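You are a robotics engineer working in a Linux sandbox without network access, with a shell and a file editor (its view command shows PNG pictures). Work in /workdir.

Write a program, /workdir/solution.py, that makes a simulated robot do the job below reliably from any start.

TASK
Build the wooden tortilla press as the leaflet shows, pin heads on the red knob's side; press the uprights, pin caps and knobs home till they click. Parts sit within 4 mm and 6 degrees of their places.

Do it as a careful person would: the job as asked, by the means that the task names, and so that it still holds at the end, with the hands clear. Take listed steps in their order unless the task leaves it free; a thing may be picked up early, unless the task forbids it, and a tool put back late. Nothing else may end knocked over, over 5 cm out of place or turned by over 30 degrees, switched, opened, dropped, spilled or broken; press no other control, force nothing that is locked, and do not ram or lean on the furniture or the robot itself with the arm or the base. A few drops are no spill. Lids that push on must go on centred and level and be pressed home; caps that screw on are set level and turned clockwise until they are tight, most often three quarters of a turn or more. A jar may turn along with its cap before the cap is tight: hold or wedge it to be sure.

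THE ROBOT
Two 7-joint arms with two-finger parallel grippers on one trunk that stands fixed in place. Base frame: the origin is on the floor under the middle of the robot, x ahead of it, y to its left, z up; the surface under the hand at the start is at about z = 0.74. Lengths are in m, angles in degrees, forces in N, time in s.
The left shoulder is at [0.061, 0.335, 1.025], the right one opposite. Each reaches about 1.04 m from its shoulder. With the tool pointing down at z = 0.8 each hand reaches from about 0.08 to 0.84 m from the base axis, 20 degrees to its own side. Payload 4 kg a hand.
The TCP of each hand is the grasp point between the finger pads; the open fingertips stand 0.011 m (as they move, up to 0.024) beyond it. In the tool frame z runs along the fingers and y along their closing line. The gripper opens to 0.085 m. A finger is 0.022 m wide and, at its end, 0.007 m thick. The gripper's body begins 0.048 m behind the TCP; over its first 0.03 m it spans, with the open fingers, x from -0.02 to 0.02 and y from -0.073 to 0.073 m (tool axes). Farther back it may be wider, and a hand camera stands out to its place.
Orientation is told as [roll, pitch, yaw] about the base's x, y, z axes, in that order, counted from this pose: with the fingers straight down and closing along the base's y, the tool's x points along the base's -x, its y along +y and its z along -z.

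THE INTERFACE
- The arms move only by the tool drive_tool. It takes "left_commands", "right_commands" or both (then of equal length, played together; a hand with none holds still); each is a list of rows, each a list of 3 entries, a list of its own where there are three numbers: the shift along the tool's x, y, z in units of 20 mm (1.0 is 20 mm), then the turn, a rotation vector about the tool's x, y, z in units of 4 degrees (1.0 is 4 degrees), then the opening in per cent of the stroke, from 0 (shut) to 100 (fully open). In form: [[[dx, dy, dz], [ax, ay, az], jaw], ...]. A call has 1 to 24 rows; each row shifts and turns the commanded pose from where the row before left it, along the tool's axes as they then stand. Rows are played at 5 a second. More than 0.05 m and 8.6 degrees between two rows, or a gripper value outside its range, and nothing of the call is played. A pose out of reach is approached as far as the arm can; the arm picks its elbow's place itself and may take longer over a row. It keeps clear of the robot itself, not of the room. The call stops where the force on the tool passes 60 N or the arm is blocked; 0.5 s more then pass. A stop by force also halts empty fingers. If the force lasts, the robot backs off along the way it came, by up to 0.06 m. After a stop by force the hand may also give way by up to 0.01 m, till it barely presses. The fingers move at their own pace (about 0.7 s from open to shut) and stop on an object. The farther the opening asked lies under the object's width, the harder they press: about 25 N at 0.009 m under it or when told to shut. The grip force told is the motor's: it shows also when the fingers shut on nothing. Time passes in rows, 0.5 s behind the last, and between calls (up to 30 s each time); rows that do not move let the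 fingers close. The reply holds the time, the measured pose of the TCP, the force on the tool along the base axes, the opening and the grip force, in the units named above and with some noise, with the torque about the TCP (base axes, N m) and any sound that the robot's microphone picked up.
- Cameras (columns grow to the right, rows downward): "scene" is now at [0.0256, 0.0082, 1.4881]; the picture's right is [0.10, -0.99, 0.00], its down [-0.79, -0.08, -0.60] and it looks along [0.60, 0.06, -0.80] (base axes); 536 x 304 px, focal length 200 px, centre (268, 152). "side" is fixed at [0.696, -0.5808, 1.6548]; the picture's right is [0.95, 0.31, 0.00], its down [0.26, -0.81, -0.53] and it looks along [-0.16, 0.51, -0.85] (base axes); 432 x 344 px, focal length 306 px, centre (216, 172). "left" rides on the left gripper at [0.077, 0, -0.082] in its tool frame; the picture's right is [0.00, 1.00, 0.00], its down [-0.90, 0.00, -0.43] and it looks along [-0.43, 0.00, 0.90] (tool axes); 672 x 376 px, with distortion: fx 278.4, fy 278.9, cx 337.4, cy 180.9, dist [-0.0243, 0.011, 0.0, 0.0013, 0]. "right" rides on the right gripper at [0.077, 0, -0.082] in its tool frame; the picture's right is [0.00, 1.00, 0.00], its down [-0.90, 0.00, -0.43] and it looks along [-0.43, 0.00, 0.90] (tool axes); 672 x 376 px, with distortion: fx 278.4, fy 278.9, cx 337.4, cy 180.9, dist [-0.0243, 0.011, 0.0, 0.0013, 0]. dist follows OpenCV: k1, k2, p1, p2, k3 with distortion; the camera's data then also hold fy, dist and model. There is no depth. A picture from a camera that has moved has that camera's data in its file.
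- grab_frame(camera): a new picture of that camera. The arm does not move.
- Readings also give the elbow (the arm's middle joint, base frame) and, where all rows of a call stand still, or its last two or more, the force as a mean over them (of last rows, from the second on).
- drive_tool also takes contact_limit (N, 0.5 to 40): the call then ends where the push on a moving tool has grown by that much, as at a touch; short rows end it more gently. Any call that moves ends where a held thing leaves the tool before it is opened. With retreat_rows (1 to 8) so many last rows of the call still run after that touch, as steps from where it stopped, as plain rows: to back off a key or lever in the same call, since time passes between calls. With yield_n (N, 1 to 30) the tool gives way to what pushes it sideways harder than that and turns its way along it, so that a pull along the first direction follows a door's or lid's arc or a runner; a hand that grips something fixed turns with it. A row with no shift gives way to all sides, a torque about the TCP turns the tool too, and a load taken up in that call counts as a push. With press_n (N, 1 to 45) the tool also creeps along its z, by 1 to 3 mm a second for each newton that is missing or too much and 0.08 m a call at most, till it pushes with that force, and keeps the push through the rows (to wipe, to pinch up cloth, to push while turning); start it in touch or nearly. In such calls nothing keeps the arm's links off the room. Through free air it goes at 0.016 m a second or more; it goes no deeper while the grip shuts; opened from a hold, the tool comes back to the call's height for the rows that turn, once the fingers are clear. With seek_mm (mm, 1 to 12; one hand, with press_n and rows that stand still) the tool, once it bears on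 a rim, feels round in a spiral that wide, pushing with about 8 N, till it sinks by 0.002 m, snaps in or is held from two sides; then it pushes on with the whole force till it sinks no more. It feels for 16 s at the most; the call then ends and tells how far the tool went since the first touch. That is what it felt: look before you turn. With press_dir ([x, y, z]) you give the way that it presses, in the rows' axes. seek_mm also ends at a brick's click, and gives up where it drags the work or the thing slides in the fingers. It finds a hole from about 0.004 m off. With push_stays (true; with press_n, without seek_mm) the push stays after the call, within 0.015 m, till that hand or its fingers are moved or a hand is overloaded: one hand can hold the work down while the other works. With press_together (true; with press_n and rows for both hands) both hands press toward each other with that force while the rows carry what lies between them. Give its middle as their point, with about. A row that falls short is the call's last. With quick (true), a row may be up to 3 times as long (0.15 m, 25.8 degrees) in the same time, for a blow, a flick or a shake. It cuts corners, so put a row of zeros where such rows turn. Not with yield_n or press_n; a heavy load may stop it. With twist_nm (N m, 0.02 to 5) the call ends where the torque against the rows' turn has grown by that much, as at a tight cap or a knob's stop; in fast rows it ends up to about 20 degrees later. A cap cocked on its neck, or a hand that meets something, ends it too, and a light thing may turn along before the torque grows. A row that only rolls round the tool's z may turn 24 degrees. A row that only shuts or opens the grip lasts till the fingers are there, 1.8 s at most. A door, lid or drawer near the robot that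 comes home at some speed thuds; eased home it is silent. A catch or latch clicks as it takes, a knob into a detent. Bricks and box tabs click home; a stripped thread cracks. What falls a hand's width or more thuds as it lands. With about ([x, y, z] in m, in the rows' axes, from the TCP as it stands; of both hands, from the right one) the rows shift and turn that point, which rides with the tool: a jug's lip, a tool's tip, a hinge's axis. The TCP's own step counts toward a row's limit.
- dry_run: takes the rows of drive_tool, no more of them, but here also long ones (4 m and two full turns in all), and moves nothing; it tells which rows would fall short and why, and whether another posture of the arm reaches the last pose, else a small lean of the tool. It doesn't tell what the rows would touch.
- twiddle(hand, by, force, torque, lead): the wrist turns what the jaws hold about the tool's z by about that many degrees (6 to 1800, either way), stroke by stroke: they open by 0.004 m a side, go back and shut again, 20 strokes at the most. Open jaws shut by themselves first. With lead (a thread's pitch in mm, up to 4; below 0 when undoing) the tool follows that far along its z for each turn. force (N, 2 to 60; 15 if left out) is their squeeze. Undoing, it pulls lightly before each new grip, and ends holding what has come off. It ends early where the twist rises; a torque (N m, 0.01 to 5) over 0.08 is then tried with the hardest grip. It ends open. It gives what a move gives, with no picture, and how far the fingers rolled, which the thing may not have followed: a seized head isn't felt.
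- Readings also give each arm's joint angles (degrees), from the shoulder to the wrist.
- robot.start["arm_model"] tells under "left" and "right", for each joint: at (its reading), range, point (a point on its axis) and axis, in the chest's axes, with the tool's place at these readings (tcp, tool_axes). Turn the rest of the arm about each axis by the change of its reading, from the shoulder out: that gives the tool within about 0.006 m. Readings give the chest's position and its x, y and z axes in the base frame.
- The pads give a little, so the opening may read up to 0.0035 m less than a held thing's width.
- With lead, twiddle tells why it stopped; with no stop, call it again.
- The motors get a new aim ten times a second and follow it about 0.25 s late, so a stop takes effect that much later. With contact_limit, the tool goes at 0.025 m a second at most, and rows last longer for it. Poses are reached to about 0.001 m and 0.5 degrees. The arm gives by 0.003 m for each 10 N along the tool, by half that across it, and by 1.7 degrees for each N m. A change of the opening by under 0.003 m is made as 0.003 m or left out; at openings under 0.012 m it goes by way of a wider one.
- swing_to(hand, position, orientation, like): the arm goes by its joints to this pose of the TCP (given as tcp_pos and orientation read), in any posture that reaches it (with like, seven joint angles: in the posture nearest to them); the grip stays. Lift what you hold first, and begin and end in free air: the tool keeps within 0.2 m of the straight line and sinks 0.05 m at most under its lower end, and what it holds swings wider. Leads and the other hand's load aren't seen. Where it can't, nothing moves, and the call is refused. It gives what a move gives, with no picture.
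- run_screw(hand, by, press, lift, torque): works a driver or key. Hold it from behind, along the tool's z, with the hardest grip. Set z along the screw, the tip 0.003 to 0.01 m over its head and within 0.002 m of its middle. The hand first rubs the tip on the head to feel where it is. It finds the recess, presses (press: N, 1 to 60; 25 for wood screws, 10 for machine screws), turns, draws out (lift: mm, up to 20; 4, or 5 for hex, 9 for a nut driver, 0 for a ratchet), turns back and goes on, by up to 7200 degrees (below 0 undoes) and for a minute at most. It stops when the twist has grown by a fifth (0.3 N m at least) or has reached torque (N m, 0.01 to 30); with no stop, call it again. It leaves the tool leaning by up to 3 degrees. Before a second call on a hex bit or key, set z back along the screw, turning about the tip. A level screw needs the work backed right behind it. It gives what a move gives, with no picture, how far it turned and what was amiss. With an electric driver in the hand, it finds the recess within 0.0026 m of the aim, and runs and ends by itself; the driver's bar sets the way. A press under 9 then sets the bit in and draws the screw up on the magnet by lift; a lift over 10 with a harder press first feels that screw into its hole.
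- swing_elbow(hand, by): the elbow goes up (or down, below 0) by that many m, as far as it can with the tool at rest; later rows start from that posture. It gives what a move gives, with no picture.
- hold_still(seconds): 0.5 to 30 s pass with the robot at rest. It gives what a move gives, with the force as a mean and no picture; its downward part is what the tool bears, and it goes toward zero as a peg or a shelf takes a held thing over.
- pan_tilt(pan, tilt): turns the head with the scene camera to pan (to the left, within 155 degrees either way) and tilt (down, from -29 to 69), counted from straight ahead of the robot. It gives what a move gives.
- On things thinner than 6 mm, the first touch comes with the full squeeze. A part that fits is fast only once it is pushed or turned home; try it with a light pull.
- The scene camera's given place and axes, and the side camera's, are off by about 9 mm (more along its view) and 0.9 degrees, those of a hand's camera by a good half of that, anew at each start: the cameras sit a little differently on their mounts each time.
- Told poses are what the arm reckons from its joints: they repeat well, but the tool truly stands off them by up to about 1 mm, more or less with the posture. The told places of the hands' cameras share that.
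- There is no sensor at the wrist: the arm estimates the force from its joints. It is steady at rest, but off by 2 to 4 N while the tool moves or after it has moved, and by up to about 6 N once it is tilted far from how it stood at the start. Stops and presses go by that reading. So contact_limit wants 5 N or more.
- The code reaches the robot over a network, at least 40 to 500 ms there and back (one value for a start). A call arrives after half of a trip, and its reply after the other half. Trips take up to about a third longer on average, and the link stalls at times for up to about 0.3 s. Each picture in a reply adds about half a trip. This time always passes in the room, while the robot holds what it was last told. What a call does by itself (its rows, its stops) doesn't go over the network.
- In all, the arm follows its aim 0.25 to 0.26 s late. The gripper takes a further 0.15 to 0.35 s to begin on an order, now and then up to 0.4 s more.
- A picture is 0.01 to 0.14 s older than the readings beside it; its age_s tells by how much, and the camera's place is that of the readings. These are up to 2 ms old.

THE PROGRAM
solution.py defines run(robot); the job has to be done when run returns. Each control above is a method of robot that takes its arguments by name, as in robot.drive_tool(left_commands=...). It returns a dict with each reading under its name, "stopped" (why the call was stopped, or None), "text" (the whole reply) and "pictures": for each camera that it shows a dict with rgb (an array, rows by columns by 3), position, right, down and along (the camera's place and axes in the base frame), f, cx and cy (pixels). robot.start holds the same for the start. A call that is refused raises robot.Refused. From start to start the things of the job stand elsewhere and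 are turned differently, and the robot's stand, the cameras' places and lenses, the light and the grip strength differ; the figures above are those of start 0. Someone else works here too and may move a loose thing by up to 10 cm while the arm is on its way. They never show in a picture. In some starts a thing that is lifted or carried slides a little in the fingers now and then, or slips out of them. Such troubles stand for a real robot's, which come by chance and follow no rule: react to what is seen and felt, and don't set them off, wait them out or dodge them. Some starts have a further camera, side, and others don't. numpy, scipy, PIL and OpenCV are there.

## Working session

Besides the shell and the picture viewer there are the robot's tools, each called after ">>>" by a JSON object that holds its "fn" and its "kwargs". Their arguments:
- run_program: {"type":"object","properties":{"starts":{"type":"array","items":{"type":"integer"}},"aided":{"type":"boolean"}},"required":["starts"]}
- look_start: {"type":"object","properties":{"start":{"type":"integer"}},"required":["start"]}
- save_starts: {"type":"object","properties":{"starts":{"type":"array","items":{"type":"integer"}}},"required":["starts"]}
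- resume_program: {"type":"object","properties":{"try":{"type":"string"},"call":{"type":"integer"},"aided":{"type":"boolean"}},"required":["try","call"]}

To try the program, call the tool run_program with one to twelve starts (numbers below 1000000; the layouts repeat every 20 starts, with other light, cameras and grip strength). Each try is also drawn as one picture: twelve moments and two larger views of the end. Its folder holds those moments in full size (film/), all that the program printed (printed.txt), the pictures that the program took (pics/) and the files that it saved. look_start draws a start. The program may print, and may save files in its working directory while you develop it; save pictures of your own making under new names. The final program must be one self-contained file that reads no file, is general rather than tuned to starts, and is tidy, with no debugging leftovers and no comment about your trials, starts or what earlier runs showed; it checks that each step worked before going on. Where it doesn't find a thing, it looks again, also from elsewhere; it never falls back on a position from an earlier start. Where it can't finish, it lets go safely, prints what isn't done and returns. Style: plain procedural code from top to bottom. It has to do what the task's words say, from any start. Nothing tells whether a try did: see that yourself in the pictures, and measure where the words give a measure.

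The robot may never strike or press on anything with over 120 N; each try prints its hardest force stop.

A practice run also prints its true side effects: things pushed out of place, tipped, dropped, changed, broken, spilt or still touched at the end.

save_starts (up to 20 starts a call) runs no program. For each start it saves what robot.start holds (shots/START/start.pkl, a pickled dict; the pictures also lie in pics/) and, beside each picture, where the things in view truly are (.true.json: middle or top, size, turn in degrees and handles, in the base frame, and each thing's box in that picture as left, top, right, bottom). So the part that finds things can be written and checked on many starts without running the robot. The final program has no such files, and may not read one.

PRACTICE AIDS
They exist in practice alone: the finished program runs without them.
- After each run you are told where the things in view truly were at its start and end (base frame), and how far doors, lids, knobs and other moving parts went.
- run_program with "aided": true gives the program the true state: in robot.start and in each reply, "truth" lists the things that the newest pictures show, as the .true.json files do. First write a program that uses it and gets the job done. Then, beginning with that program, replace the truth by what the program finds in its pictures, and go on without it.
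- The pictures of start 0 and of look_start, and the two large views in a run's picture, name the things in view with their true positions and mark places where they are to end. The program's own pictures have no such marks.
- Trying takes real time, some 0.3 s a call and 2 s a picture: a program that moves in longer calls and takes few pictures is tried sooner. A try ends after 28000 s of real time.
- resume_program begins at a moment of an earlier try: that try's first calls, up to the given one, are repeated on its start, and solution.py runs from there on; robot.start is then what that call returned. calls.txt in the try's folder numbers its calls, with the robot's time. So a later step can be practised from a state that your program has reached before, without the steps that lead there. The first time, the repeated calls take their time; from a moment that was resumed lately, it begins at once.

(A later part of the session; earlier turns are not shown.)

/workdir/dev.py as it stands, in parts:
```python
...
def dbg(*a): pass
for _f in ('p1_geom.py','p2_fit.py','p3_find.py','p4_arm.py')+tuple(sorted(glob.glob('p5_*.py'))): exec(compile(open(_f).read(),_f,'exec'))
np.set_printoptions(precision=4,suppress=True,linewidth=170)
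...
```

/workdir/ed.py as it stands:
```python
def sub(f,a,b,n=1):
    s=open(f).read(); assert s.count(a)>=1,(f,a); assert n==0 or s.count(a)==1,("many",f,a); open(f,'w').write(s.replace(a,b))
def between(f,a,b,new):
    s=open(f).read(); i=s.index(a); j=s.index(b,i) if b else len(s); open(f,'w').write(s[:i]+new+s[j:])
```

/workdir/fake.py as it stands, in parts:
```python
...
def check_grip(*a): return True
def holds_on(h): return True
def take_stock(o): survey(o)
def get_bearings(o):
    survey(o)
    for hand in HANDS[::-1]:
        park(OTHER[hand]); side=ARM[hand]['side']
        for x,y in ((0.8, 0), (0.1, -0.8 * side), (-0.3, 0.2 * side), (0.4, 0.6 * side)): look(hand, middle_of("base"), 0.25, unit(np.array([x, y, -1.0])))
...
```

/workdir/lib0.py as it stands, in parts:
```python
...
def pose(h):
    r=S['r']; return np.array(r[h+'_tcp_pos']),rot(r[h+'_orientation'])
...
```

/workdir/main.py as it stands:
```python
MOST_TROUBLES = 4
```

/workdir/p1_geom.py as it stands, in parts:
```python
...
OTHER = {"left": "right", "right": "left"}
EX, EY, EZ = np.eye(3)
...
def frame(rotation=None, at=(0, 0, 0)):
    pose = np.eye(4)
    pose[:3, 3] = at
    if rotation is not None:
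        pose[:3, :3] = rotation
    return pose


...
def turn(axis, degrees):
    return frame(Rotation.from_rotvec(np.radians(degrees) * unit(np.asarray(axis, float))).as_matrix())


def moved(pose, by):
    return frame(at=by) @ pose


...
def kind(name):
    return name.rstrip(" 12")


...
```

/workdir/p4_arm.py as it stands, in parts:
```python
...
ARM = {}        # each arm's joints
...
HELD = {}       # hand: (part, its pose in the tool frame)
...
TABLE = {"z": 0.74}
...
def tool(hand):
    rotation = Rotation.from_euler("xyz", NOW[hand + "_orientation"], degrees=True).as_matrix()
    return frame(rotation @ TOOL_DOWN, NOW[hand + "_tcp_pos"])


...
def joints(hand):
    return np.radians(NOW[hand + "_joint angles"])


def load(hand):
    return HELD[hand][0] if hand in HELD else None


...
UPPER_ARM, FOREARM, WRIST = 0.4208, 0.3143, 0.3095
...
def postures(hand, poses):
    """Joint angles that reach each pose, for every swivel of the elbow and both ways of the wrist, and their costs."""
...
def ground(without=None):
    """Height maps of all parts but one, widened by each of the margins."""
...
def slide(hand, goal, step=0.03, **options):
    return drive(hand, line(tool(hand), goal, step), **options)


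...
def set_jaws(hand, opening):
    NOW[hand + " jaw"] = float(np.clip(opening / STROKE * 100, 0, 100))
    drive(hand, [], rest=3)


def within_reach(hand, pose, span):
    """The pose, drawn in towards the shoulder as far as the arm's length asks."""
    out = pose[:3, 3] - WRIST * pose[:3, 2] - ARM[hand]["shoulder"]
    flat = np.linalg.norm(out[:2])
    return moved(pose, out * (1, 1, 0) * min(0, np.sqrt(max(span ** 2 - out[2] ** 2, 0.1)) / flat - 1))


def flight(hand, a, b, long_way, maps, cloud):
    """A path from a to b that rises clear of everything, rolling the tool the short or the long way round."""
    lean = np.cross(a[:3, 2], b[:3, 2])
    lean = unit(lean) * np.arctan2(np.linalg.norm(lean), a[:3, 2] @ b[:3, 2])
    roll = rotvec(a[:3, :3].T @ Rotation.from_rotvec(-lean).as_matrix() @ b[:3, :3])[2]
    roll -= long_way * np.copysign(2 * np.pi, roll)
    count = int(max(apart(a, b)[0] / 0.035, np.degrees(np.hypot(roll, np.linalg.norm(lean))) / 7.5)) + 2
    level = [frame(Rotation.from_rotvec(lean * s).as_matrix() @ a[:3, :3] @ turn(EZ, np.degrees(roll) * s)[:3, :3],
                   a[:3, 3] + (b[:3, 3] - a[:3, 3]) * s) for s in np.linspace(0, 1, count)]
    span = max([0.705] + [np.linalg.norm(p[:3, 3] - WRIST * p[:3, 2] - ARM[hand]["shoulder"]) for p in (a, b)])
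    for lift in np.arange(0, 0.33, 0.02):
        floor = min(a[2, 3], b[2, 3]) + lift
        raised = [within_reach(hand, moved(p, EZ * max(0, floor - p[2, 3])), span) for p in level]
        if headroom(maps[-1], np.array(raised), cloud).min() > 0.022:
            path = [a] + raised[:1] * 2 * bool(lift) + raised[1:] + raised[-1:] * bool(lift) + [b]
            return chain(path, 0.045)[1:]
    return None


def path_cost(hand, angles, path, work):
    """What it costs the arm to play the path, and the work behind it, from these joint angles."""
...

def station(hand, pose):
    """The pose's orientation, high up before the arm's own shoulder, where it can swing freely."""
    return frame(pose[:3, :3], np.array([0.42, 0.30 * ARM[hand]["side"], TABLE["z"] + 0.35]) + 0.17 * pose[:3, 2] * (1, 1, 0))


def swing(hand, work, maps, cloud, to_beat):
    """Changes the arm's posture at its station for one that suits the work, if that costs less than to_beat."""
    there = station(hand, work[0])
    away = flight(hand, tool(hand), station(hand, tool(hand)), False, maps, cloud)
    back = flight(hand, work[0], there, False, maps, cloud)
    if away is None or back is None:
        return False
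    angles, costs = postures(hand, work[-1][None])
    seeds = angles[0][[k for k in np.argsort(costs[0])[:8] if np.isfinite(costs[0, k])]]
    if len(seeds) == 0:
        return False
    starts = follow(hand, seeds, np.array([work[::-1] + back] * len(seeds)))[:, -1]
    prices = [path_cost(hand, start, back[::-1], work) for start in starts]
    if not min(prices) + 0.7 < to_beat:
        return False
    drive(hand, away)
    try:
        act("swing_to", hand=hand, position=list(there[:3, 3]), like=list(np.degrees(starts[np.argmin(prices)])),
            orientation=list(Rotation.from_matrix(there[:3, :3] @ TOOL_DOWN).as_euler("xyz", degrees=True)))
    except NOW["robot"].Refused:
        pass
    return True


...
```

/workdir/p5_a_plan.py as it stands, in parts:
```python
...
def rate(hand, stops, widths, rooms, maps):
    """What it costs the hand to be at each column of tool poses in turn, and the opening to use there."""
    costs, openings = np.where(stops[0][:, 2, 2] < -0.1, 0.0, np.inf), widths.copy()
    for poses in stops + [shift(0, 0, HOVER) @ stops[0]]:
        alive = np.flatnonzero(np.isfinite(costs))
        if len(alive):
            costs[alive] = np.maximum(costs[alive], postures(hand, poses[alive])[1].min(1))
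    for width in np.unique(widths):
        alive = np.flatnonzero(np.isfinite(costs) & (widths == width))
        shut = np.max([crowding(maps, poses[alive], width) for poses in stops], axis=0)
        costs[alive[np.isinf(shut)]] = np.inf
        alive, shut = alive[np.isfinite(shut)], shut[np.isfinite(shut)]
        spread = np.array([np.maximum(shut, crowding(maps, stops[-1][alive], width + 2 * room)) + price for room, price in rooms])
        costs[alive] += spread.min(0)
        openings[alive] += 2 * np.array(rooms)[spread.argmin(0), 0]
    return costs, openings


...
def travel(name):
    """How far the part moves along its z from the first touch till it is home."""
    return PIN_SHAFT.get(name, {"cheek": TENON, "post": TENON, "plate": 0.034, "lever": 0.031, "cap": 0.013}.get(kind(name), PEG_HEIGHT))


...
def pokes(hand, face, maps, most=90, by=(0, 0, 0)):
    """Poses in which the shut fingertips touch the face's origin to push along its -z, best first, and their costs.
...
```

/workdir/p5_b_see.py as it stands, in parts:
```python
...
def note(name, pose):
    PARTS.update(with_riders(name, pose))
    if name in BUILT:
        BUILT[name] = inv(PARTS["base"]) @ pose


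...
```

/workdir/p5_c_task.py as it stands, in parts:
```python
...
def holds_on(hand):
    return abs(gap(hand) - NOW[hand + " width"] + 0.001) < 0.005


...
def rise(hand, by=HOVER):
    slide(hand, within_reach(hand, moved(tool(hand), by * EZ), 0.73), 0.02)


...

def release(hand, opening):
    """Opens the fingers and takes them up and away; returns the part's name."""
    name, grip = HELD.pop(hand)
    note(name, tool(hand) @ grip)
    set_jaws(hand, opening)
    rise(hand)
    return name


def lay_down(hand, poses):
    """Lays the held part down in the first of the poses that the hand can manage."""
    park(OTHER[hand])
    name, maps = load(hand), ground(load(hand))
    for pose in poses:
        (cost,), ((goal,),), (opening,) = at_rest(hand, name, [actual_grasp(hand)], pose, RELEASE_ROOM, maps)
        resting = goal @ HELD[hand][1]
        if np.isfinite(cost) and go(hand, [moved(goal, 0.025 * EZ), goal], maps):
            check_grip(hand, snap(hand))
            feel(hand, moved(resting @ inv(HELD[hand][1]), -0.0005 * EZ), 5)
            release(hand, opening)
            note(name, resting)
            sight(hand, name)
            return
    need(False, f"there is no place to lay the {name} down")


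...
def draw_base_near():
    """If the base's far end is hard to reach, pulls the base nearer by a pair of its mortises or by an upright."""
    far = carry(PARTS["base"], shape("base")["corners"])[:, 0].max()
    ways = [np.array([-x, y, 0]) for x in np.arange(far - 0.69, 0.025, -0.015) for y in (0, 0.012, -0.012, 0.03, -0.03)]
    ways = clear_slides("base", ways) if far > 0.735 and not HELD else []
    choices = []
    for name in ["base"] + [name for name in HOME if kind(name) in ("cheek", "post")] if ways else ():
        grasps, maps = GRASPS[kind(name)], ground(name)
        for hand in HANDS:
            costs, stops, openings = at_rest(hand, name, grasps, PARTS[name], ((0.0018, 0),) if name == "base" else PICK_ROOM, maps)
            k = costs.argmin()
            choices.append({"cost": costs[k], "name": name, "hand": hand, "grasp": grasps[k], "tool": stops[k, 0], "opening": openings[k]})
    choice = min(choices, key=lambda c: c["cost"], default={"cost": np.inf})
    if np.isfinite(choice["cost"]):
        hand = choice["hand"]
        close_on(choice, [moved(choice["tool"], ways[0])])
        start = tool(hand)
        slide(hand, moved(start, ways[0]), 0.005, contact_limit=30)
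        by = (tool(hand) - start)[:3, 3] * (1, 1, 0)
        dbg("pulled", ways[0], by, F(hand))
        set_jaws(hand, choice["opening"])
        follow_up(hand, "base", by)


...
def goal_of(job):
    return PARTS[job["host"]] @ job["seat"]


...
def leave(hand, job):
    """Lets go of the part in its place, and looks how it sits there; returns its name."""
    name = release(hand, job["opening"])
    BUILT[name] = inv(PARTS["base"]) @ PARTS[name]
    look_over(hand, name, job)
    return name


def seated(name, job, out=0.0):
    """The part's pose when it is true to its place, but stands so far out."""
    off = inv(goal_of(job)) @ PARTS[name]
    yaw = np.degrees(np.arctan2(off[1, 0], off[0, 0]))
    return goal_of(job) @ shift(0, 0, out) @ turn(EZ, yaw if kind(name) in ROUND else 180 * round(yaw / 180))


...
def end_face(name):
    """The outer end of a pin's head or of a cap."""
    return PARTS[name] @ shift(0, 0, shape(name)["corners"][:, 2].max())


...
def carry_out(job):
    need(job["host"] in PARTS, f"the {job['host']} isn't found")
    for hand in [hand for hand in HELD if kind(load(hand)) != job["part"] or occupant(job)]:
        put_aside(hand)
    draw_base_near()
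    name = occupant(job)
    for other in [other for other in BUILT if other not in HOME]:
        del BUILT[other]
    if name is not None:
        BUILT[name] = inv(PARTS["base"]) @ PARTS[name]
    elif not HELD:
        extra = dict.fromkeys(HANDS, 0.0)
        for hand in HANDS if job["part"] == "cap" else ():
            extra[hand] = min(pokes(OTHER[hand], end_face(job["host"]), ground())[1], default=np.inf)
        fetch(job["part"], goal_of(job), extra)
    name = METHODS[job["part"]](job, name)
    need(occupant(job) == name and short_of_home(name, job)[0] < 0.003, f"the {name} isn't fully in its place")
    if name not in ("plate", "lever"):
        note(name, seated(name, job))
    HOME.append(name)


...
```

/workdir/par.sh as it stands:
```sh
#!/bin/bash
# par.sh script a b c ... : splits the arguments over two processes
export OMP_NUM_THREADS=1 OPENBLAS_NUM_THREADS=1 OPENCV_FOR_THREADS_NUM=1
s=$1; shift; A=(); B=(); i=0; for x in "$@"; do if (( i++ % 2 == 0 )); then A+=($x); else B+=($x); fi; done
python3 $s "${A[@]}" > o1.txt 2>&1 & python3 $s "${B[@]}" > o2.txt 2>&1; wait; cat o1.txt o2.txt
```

```bash
cd /workdir && python3 - <<'E'
from ed import *
between('p4_arm.py','def within_reach(','def flight(','''def wrist_span(hand, pose):
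    return pose[:3, 3] - WRIST * pose[:3, 2] - ARM[hand]["shoulder"]


def within_reach(hand, pose, least, most):
    """The pose, moved level towards or from the shoulder till the wrist is within these distances of it."""
    out = wrist_span(hand, pose)
    flat = np.linalg.norm(out[:2])
    return moved(pose, out * (1, 1, 0) * (np.clip(flat, *np.sqrt(np.maximum(np.square([least, most]) - out[2] ** 2, (0, 0.1)))) / flat - 1))


''')
sub('p4_arm.py','''    span = max([0.705] + [np.linalg.norm(p[:3, 3] - WRIST * p[:3, 2] - ARM[hand]["shoulder"]) for p in (a, b)])''','''    spans = [np.linalg.norm(wrist_span(hand, pose)) for pose in (a, b)]''')
sub('p4_arm.py','p[2, 3])), span) for p in level]','p[2, 3])), min(0.42, *spans), max(0.705, *spans)) for p in level]')
sub('p5_c_task.py','by * EZ), 0.73), 0.02)','by * EZ), 0, 0.73), 0.02)')
between('p4_arm.py','def station(','    angles, costs = postures(hand, work[-1]','''def station(hand, pose, yaw=0):
    """A pose like this one but more upright, high up before the arm's own shoulder, where it can swing freely."""
    excess = np.degrees(np.arccos(np.clip(-pose[2, 2], -1, 1))) - 25
    rotation = (turn(EZ, yaw) @ turn(np.cross(EZ, pose[:3, 2]), max(excess, 0)) @ pose)[:3, :3]
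    return frame(rotation, np.array([0.44, 0.30 * ARM[hand]["side"], TABLE["z"] + 0.33]) + 0.17 * rotation[:, 2] * (1, 1, 0))


def swing(hand, work, maps, cloud, to_beat):
    """Changes the arm's posture at its station for one that suits the work, if that costs less than to_beat."""
    there = station(hand, work[0])
    aways = (flight(hand, tool(hand), station(hand, tool(hand), yaw), False, maps, cloud) for yaw in (0, 50, -50, 100, -100))
    away = next((path for path in aways if path and np.isfinite(path_cost(hand, joints(hand), path[:-1], path[-1:]))), None)
    back = flight(hand, work[0], there, False, maps, cloud)
    if away is None or back is None:
        return False
''')
sub('p5_a_plan.py','''            costs[alive] = np.maximum(costs[alive], postures(hand, poses[alive])[1].min(1))''','''            angles, prices = postures(hand, poses[alive])
            costs[alive] = np.maximum(costs[alive], (prices + 0.05 * np.abs(angles - joints(hand)).sum(-1)).min(1))''')
sub('p5_a_plan.py','''    costs, openings = np.where(stops[0][:, 2, 2] < -0.1, 0.0, np.inf), widths.copy()''','''    level = (np.abs(stops[0][:, 2, 1]) < 0.3) | (len(stops) > 1)     # fingers that come straight down must close level
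    costs, openings = np.where((stops[0][:, 2, 2] < -0.1) & level, 0.0, np.inf), widths.copy()''')
between('p5_c_task.py','def release(','def lay_down(','''def release(hand, opening, back=(0, 0, 0)):
    """Opens the fingers, draws them back by the shift and takes them up; returns the part's name."""
    name, grip = HELD.pop(hand)
    note(name, tool(hand) @ grip)
    set_jaws(hand, opening)
    if np.any(back):
        slide(hand, moved(tool(hand), back), 0.01)
    rise(hand)
    return name


''')
sub('p5_c_task.py','''    name = release(hand, job["opening"])
''','''    outward = goal_of(job)[:3, 2]
    name = release(hand, job["opening"], outward * min(travel(load(hand)) + 0.005 - job["short"], 0.03) * (outward[2] < 0.5))
''')
sub('p5_c_task.py','''            extra[hand] = min(pokes(OTHER[hand], end_face(job["host"]), ground())[1], default=np.inf)
''','''            crossed = ARM[hand]["side"] * goal_of(job)[1, 2] < -0.4
            extra[hand] = min(pokes(OTHER[hand], end_face(job["host"]), ground())[1], default=np.inf) + 10 * crossed
''')
sub('p5_c_task.py','np.arange(far - 0.69, 0.025, -0.015)','np.arange(far - 0.67, 0.025, -0.015)')
sub('p5_c_task.py','if far > 0.735 and','if far > 0.72 and')
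sub('fake.py','''def holds_on(h): return True
''','''def holds_on(h): return True
_lo=look_over
def look_over(hand,name,job):
    _lo(hand,name,job)
    if kind(name)=='cap': note(name,seated(name,job))
''')
E
time ./par.sh fake.py $(seq 0 19) | grep -v "^Trouble\|drag \|^The press" | cut -c1-330
```

```text
  t=632 cpu=19 calls=344 swings=6/2 | lba:0.2 rch:0.9 lch:1.4 lpl:0.5 rlo:1.8 lca:3.0 lre:0.3 rpo:0.6 DRAG rpo:1.9L rpo:0.6 rle:1.0 rsh:1.1 lca:2.6 rgr:0.2
  t=717 cpu=24 calls=401 swings=2/0 | rba:0.2 DRAG rch:2.4L rch:0.7 DRAG rch:2.6L rch:0.8 lpl:0.7 rlo:1.7 lca:3.5 rre:0.2 rpo:2.6L rpo:0.6 DRAG rpo:2.8L rpo:0.8 lle:0.7 lsh:1.2 lca:2.7 rgr:0.2 | hit -11 right in ['run_through', 'leave', 'release', 'slide'] | hit -36 left in ['run_through', 'leave', 'release', 'slide']
START 4 Trouble: no hand can get to the long pin
    TROUBLE no hand can get to the long pin
    TROUBLE no hand can get to the long pin
    TROUBLE no hand can get to the long pin
Not done: cap, red knob, post, post, lever, short pin, cap, green knob
  t=469 cpu=32 calls=256 swings=4/2 | lba:0.3 rch:0.6 rch:2.5L rch:0.8 lpl:0.6 rlo:1.5 rca:16.3L rca:14.1 rca:14.3 rca:14.4
START 6 Trouble: no post can be grasped
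    TROUBLE no post can be grasped
    TROUBLE no post can be grasped
    TROUBLE no post can be grasped
Not done: post, lever, short pin, cap, green knob
  t=500 cpu=24 calls=275 swings=4/2 | lba:0.1 rch:2.9 rch:3.1L lch:1.0 lpl:0.7 llo:2.7L llo:1.4 rca:3.2 rre:0.3 rpo:0.3 | hit -23 left in ['run_through', 'leave', 'release', 'slide']
  t=650 cpu=22 calls=360 swings=3/2 | rch:2.4L lch:0.8 DRAG rch:2.6L lch:1.1 lpl:0.4 rlo:1.6 rca:3.6 lre:0.2 lpo:0.3 rpo:2.5L lpo:1.0 lle:0.5 lsh:1.1 rca:2.5 lgr:0.2 | hit -14 right in ['run_through', 'leave', 'release', 'slide']
START 10 Trouble: no post can be grasped
    TROUBLE no post can be grasped
    TROUBLE no post can be grasped
    TROUBLE no post can be grasped
Not done: post, lever, short pin, cap, green knob
  t=480 cpu=20 calls=262 swings=5/2 | rch:2.3L rch:0.6 rch:4.2L rch:0.7 lpl:0.6 rlo:1.6 lca:2.4 rre:0.2 rpo:0.3
START 12 The press is built.
  t=611 cpu=22 calls=340 swings=3/2 | lba:0.1 lch:0.2 rch:3.4L rch:0.8 lpl:0.6 rlo:1.5 lca:2.8 rre:0.2 rpo:0.3 rpo:4.0L rpo:0.8 lle:0.4 lsh:1.2 lca:2.4 rgr:0.2
  t=682 cpu=33 calls=360 swings=9/2 | DRAG rch:1.1 DRAG rch:2.1 lpl:0.6 rlo:1.5 lca:3.2 lre:0.3 rpo:0.4 rpo:2.7L lpo:0.9 rle:0.7 rsh:1.3 lca:2.9 rgr:0.3 | hit -10 right in ['run_through', 'leave', 'release', 'slide']
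  t=712 cpu=33 calls=380 swings=10/3 | lba:0.2 rch:3.1L rch:0.6 DRAG rch:2.3L rch:0.8 lpl:0.5 rlo:1.5 lca:3.1 rre:0.2 rpo:0.4 rpo:2.8L lpo:1.0 rle:0.6 rsh:1.2 lca:2.7 rgr:0.3
    TROUBLE no post can be grasped
    TROUBLE no post can be grasped
    TROUBLE no post can be grasped
Not done: post, lever, short pin, cap, green knob
  t=488 cpu=31 calls=273 swings=3/0 | DRAG lch:1.9L lch:0.8 DRAG rch:2.3L rch:0.9 rpl:0.6 rlo:1.4 lca:2.9 rre:0.2 rpo:0.2
  t=692 cpu=22 calls=379 swings=4/1 | lba:0.1 lch:3.7L lch:0.7 DRAG rch:3.0L lch:0.8 lpl:0.8 rlo:1.6 rca:3.1 lre:0.3 DRAG rpo:0.6 DRAG lpo:2.9 lle:0.5 lsh:1.1 rca:2.6 rgr:0.2 | hit -16 right in ['run_through', 'leave', 'release', 'slide']
  t=613 cpu=26 calls=347 swings=2/1 | lch:0.5 DRAG lch:2.6L lch:0.8 lpl:0.6 rlo:1.6 rca:5.5L rca:3.6 lre:0.1 lpo:0.3 DRAG rpo:1.0 lle:0.5 lsh:1.1 rca:2.5 lgr:0.2 | hit -15 right in ['cap_pin', 'leave', 'release', 'slide']
START 5 The press is built.
  t=606 cpu=24 calls=337 swings=4/1 | rch:2.0L rch:0.4 rch:2.5L rch:0.7 lpl:0.5 rlo:1.5 lca:2.9 lre:0.3 lpo:0.5 rpo:2.7 lle:0.7 lsh:1.1 lca:2.4 rgr:0.2 | hit -13 right in ['run_through', 'leave', 'release', 'slide']
  t=631 cpu=24 calls=356 swings=0/0 | rch:2.2L rch:0.6 rch:2.6L rch:0.6 lpl:0.5 rlo:1.4 lca:2.9 rre:0.2 rpo:0.2 DRAG rpo:2.4L lpo:1.1 rle:0.6 rsh:1.2 lca:2.5 rgr:0.3
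  t=637 cpu=24 calls=364 swings=2/0 | DRAG lch:1.8L lch:0.5 DRAG rch:2.4L lch:0.9 lpl:0.6 rlo:1.7 lca:2.8 rre:0.2 rpo:0.3 rpo:2.7L rpo:0.7 rle:0.5 rsh:1.1 lca:2.8 rgr:0.3
  t=598 cpu=25 calls=347 swings=0/0 | lch:0.2 DRAG lch:1.8L lch:0.6 lpl:0.6 rlo:1.3 lca:2.8 rre:0.3 rpo:2.0L rpo:0.7 rpo:3.5L lpo:0.9 rle:0.5 rsh:1.3 lca:2.7 lgr:0.3
  t=589 cpu=24 calls=338 swings=0/0 | rch:1.2 rch:4.7L rch:1.0 lpl:0.5 rlo:1.5 lca:2.9 lre:0.3 rpo:2.5L rpo:1.1 DRAG rpo:1.3 rle:0.9 rsh:1.2 lca:2.5 rgr:0.2
START 15 The press is built.
  t=573 cpu=39 calls=328 swings=2/1 | lch:0.5 rch:2.5L rch:0.7 lpl:0.5 rlo:1.5 lca:2.8 rre:0.2 rpo:3.0 rpo:4.2L rpo:0.9 lle:0.5 lsh:1.2 lca:2.6 rgr:0.3 | hit -36 left in ['run_through', 'leave', 'release', 'slide']
  t=607 cpu=20 calls=339 swings=1/1 | lba:0.1 lch:2.5L lch:0.7 lch:1.1 lpl:0.5 llo:1.4 rca:3.0 lre:0.4 lpo:0.5 DRAG rpo:2.5 lle:1.0 lsh:1.1 rca:2.5 lgr:0.3
  t=655 cpu=31 calls=357 swings=4/1 | lba:0.1 rch:3.0L lch:1.0 DRAG rch:0.8 rpl:0.8 rlo:1.4 rca:3.5 rre:0.3 rpo:1.4 rpo:3.3L lpo:1.1 rle:0.6 rsh:1.2 rca:2.6 rgr:0.2
real	4m29.794s
user	8m52.626s
sys	0m2.318s
```

```bash
cd /workdir; ls; wc -l p*.py dbg.py main.py fake.py
```

```text
build.sh
cal4.pkl
cal7.pkl
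col.py
colours.npy
dbg.py
dev.py
dims.py
ed.py
fake.py
found0.pkl
found1.pkl
found10.pkl
found11.pkl
found12.pkl
found13.pkl
found14.pkl
found15.pkl
found16.pkl
found17.pkl
found18.pkl
found19.pkl
found2.pkl
found3.pkl
found4.pkl
found5.pkl
found6.pkl
found7.pkl
found8.pkl
found9.pkl
label.py
labels.pkl
lg.sh
lib0.py
main.py
mcap.py
mres.py
o1.txt
o2.txt
p1_geom.py
p2_fit.py
p3_find.py
p4_arm.py
p5_a_plan.py
p5_b_see.py
p5_c_task.py
par.sh
pics
runs
shots
show.py
solution.py
st9.pkl
start0
t1.py
t10.py
t11.py
t12.py
t13.py
t14.py
t15.py
t2.py
t3.py
t4.py
t5.py
t6.py
t7.py
t8.py
t9.py
tab.py
tab.txt
   243 p1_geom.py
   153 p2_fit.py
   228 p3_find.py
   434 p4_arm.py
   230 p5_a_plan.py
   150 p5_b_see.py
   547 p5_c_task.py
    78 dbg.py
     1 main.py
    81 fake.py
  2145 total
```

```bash
cd /workdir; cat p1_geom.py
```

```text
"""Builds the wooden tortilla press in the order of its leaflet.

Every part has a small model of convex solids. Colour finds the parts in the hand cameras'
pictures, the models' edges place them exactly, and a height map of the table tells which
grasps and paths are free. Poses are 4 x 4 matrices in the base frame; lengths are in m.
"""
import cv2
import numpy as np
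from scipy.spatial import ConvexHull
from scipy.spatial.transform import Rotation

HANDS = ("left", "right")
OTHER = {"left": "right", "right": "left"}
EX, EY, EZ = np.eye(3)
STROKE = 0.085
TOOL_DOWN = np.diag([-1.0, 1.0, -1.0])


# ---------------------------------------------------------------- poses

def unit(v):
    return v / np.maximum(np.linalg.norm(v, axis=-1, keepdims=True), 1e-12)


def frame(rotation=None, at=(0, 0, 0)):
    pose = np.eye(4)
    pose[:3, 3] = at
    if rotation is not None:
        pose[:3, :3] = rotation
    return pose


def shift(x, y, z):
    return frame(at=(x, y, z))


def turn(axis, degrees):
    return frame(Rotation.from_rotvec(np.radians(degrees) * unit(np.asarray(axis, float))).as_matrix())


def moved(pose, by):
    return frame(at=by) @ pose


def inv(pose):
    return np.linalg.inv(pose)


def carry(pose, points):
    return points @ pose[:3, :3].T + pose[:3, 3]


def rotvec(rotation):
    return Rotation.from_matrix(rotation).as_rotvec()


def apart(a, b):
    """Distance (m) and angle (degrees) between two poses."""
    return np.linalg.norm(a[:3, 3] - b[:3, 3]), np.degrees(np.linalg.norm(rotvec(a[:3, :3].T @ b[:3, :3])))


def twisted(pose, twist, about):
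    rotation = Rotation.from_rotvec(twist[3:]).as_matrix()
    return frame(rotation, about + twist[:3] - rotation @ about) @ pose


# ---------------------------------------------------------------- shapes

def box(x, y, z):
    return np.array([[a, b, c] for a in x for b in y for c in z], float)


def circle(radius, count=24):
    angles = np.arange(count) * 2 * np.pi / count
    return radius * np.column_stack([np.cos(angles), np.sin(angles)])


def lathe(*profile):
    """Points of a body turned about z, from (radius, z) pairs."""
    return np.vstack([np.column_stack([circle(r), np.full(24, z)]) for r, z in profile])


def slab(half, outline):
    """Points of an outline in (y, z), drawn out along x."""
    return np.array([[x, y, z] for x in (-half, half) for y, z in outline])


def solid(points):
    hull = ConvexHull(points)
    edges = []
    for i, neighbours in enumerate(hull.neighbors):
        for k, j in enumerate(neighbours):
            if j > i and hull.equations[i, :3] @ hull.equations[j, :3] < 0.9999:
                a, b = points[np.delete(hull.simplices[i], k)]
                edges.append([a, b, hull.equations[i, :3], hull.equations[j, :3]])
    corners = points[hull.vertices]
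    middle = (corners.min(0) + corners.max(0)) / 2
    return {"planes": np.unique(np.round(hull.equations, 6), axis=0), "corners": corners, "edges": edges,
            "faces": points[hull.simplices], "middle": middle,
            "radius": np.linalg.norm(corners - middle, axis=1).max()}


def mark(loop, normal):
    """Edges of an outline that lies in a face, such as the rim of a hole."""
    return [[a, b, normal, normal] for a, b in zip(loop, np.roll(loop, 1, axis=0))]


def slot(x, y, half=(0.0063, 0.0123)):
    return mark(np.array([[x + a * half[0], y + b * half[1], 0] for a, b in ((-1, -1), (1, -1), (1, 1), (-1, 1))]), EZ)


def bore(half, y, z):
    rim = circle(SINK_RADIUS, 16) + (y, z)
    return [e for s in (-1, 1) for e in mark(np.column_stack([np.full(16, s * half), rim]), s * EX)]


def skin(solids, spacing):
    """Points spread over the surface of the solids."""
    points = []
    for body in solids:
        for face in body["faces"]:
            a, b, c = np.roll(face, -np.argmin([np.linalg.norm(face[i - 1] - face[i - 2]) for i in range(3)]), axis=0)
            s = np.linspace(0, 1, int(max(np.linalg.norm(b - a), np.linalg.norm(c - a)) / spacing * 1.5) + 2)
            t = np.linspace(0, 1, int(np.linalg.norm(c - b) / spacing * 1.5) + 2)
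            points.append((a + s[:, None, None] * (b - a + t[None, :, None] * (c - b))).reshape(-1, 3))
    points = np.vstack(points)
    cells = np.round(points / spacing)
    order = np.argsort(-np.abs(points - points.mean(0)).sum(1))
    kept = points[order][np.unique(cells[order], axis=0, return_index=True)[1]]
    return np.vstack([kept] + [body["corners"] for body in solids])


def model(colour, bodies, marks=(), spacing=0.002):
    """A part: its solids, and sample points along every edge that a picture may show."""
    solids = [solid(points) for points in bodies]
    samples = []
    for a, b, n1, n2 in [e for body in solids for e in body["edges"]] + list(marks):
        length = np.linalg.norm(b - a)
        count = max(1, int(round(length / (spacing if length > 0.03 else 0.002))))
        samples += [[a + (b - a) * (k + 0.5) / count, (b - a) / length, n1, n2] for k in range(count)]
    at, along, n1, n2 = np.array(samples).transpose(1, 0, 2)
    bend = (n1 * n2).sum(1)
    corners = np.vstack([body["corners"] for body in solids])
    return {"colour": colour, "solids": solids, "corners": corners, "at": at, "along": along, "n1": n1, "n2": n2,
            "sharp": (bend < 0.6) | (bend > 0.99999), "middle": (corners.min(0) + corners.max(0)) / 2,
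            "size": np.ptp(corners, axis=0)}


# ---------------------------------------------------------------- the kit

SINK_RADIUS = 0.0062
TENON = 0.018
CHEEK_X, POST_X, SLOT_Y = 0.034, 0.022, 0.110
CHEEK_HOLE, POST_HOLE = 0.020, 0.060
BASE_THICK, BLOCK_THICK, BOARD_THICK = 0.032, 0.028, 0.006
PLATE_PEG = np.array([0.057, -0.0575, 0.020])
LEVER_PEG = np.array([0.0, 0.228, 0.013])
PEG_HEIGHT = 0.012
PIN_HEAD = 0.014
PIN_SHAFT = {"long pin": 0.099, "short pin": 0.075}
CAP_HEIGHT = 0.016
SOCKET_X, SOCKET_Y = (-0.085, -0.028, 0.028, 0.085), 0.07


def upright(hole):
    arch = [(-0.018, 0), (0.018, 0)] + [(y, hole + z) for y, z in circle(0.018) if z > -1e-9]
    tenon = box((-0.006, 0.006), (-0.012, 0.012), (-TENON, 0.002))
    return model("dark", [slab(0.009, arch), tenon], bore(0.009, 0, hole))


def stud(colour, height, *more):
    """A pin's head or its cap: a short cylinder with a flat, chamfered end."""
    end = (0.0095, height)
    return model(colour, [lathe((0.011, 0), (0.011, height - 0.0019), end), *more], mark(lathe(end), EZ))


def pin(shaft):
    return stud("steel", PIN_HEAD, lathe((0.005, 0.001), (0.005, -shaft + 0.005), (0.003, -shaft)))


def peg(at):
    return lathe((0.004, -0.001), (0.004, PEG_HEIGHT)) + at


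MODELS = {
    "base": model("wood", [box((-0.09, 0.09), (-0.14, 0.14), (-BASE_THICK, 0))],
                  [e for s in (-1, 1) for e in slot(s * CHEEK_X, SLOT_Y) + slot(s * POST_X, -SLOT_Y)], 0.005),
    "plate": model("wood", [box((-0.085, 0.085), (-0.085, 0.085), (0, 0.020)),
                            box((-0.012, 0.012), (-0.070, 0.074), (0.019, 0.047)),
                            slab(0.024, [(0.0665, 0.004), (0.0665, 0.036)] + list(circle(0.016) + (SLOT_Y, CHEEK_HOLE))),
                            peg(PLATE_PEG)], bore(0.024, SLOT_Y, CHEEK_HOLE), 0.004),
    "lever": model("wood", [slab(0.012, [(0.250, -0.013), (0.250, 0.013)] + list(circle(0.013))), peg(LEVER_PEG)],
                   bore(0.012, 0, 0), 0.004),
    "cheek": upright(CHEEK_HOLE),
    "post": upright(POST_HOLE),
    "long pin": pin(PIN_SHAFT["long pin"]),
    "short pin": pin(PIN_SHAFT["short pin"]),
    "cap": stud("brass", CAP_HEIGHT),
    "red knob": model("red", [lathe((0.0105, 0), (0.0105, 0.017)),
                              lathe((0.0105, 0.015), (0.014, 0.019), (0.014, 0.0225), (0.008, 0.0275))]),
    "green knob": model("green", [lathe((0.0105, 0), (0.0105, 0.020)),
                                  lathe((0.0105, 0.017), (0.0208, 0.022), (0.0208, 0.027), (0.0115, 0.0355))]),
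    "block": model("pale", [box((-0.115, 0.115), (-0.105, 0.105), (-BLOCK_THICK, 0))],
                   [e for x in SOCKET_X for e in slot(x, SOCKET_Y, (0.0067, 0.0127))], 0.005),
    "board": model("white", [box((-0.135, 0.135), (-0.15, 0.15), (-BOARD_THICK, 0))], (), 0.008),
    "leaflet": model("white", [slab(0.21, [(0, 0), (0.135, 0.265), (0.193, 0)])], (), 0.01),
}


def kind(name):
    return name.rstrip(" 12")


def shape(name):
    return MODELS[kind(name)]


# ---------------------------------------------------------------- the gripper

def tip_reach(gap):
    """How far the fingertips stand beyond the TCP at this opening."""
    return np.sqrt(0.0572 ** 2 - (gap / 2 - 0.0052) ** 2) - 0.0328


def finger_bodies(gap):
    half, tip, share = gap / 2, tip_reach(gap), gap / STROKE
    knuckle = (0.056 + 0.012 * share ** 0.8, -0.062 - 0.026 * share)
    links = [(half + 0.001, tip - 0.040), (half + 0.014, tip - 0.039), (half + 0.032, tip - 0.043),
             (half + 0.033, tip - 0.053), (0.006, -0.078), (0.035, -0.097)] + list(circle(0.007, 6) + knuckle)
    one = [box((-0.011, 0.011), (half, half + 0.007), (tip - 0.0375, tip)),
           slab(0.008, [(half + 0.006, tip - 0.004), (half + 0.012, tip - 0.006), (half + 0.014, tip - 0.040),
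                        (half + 0.006, tip - 0.040)]),
           slab(0.0195, links)]
    return [points * (1, side, 1) for points in one for side in (1, -1)]


HAND_BODIES = [slab(0.0195, [(-0.02, -0.047), (0.02, -0.047), (-0.042, -0.08), (0.042, -0.08), (-0.04, -0.1), (0.04, -0.1)]),
               lathe((0.039, -0.096), (0.039, -0.16)),
               lathe((0.041, -0.16), (0.046, -0.35)),
               box((-0.058, -0.03), (-0.019, 0.019), (-0.12, -0.082)),
               np.array([[x, y, z] for y in (-0.016, 0.016) for x, z in
                         ((0.066, -0.094), (0.091, -0.082), (0.102, -0.105), (0.077, -0.118), (0.036, -0.126))]),
               box((0.03, 0.088), (-0.046, 0.046), (-0.171, -0.142))]
```

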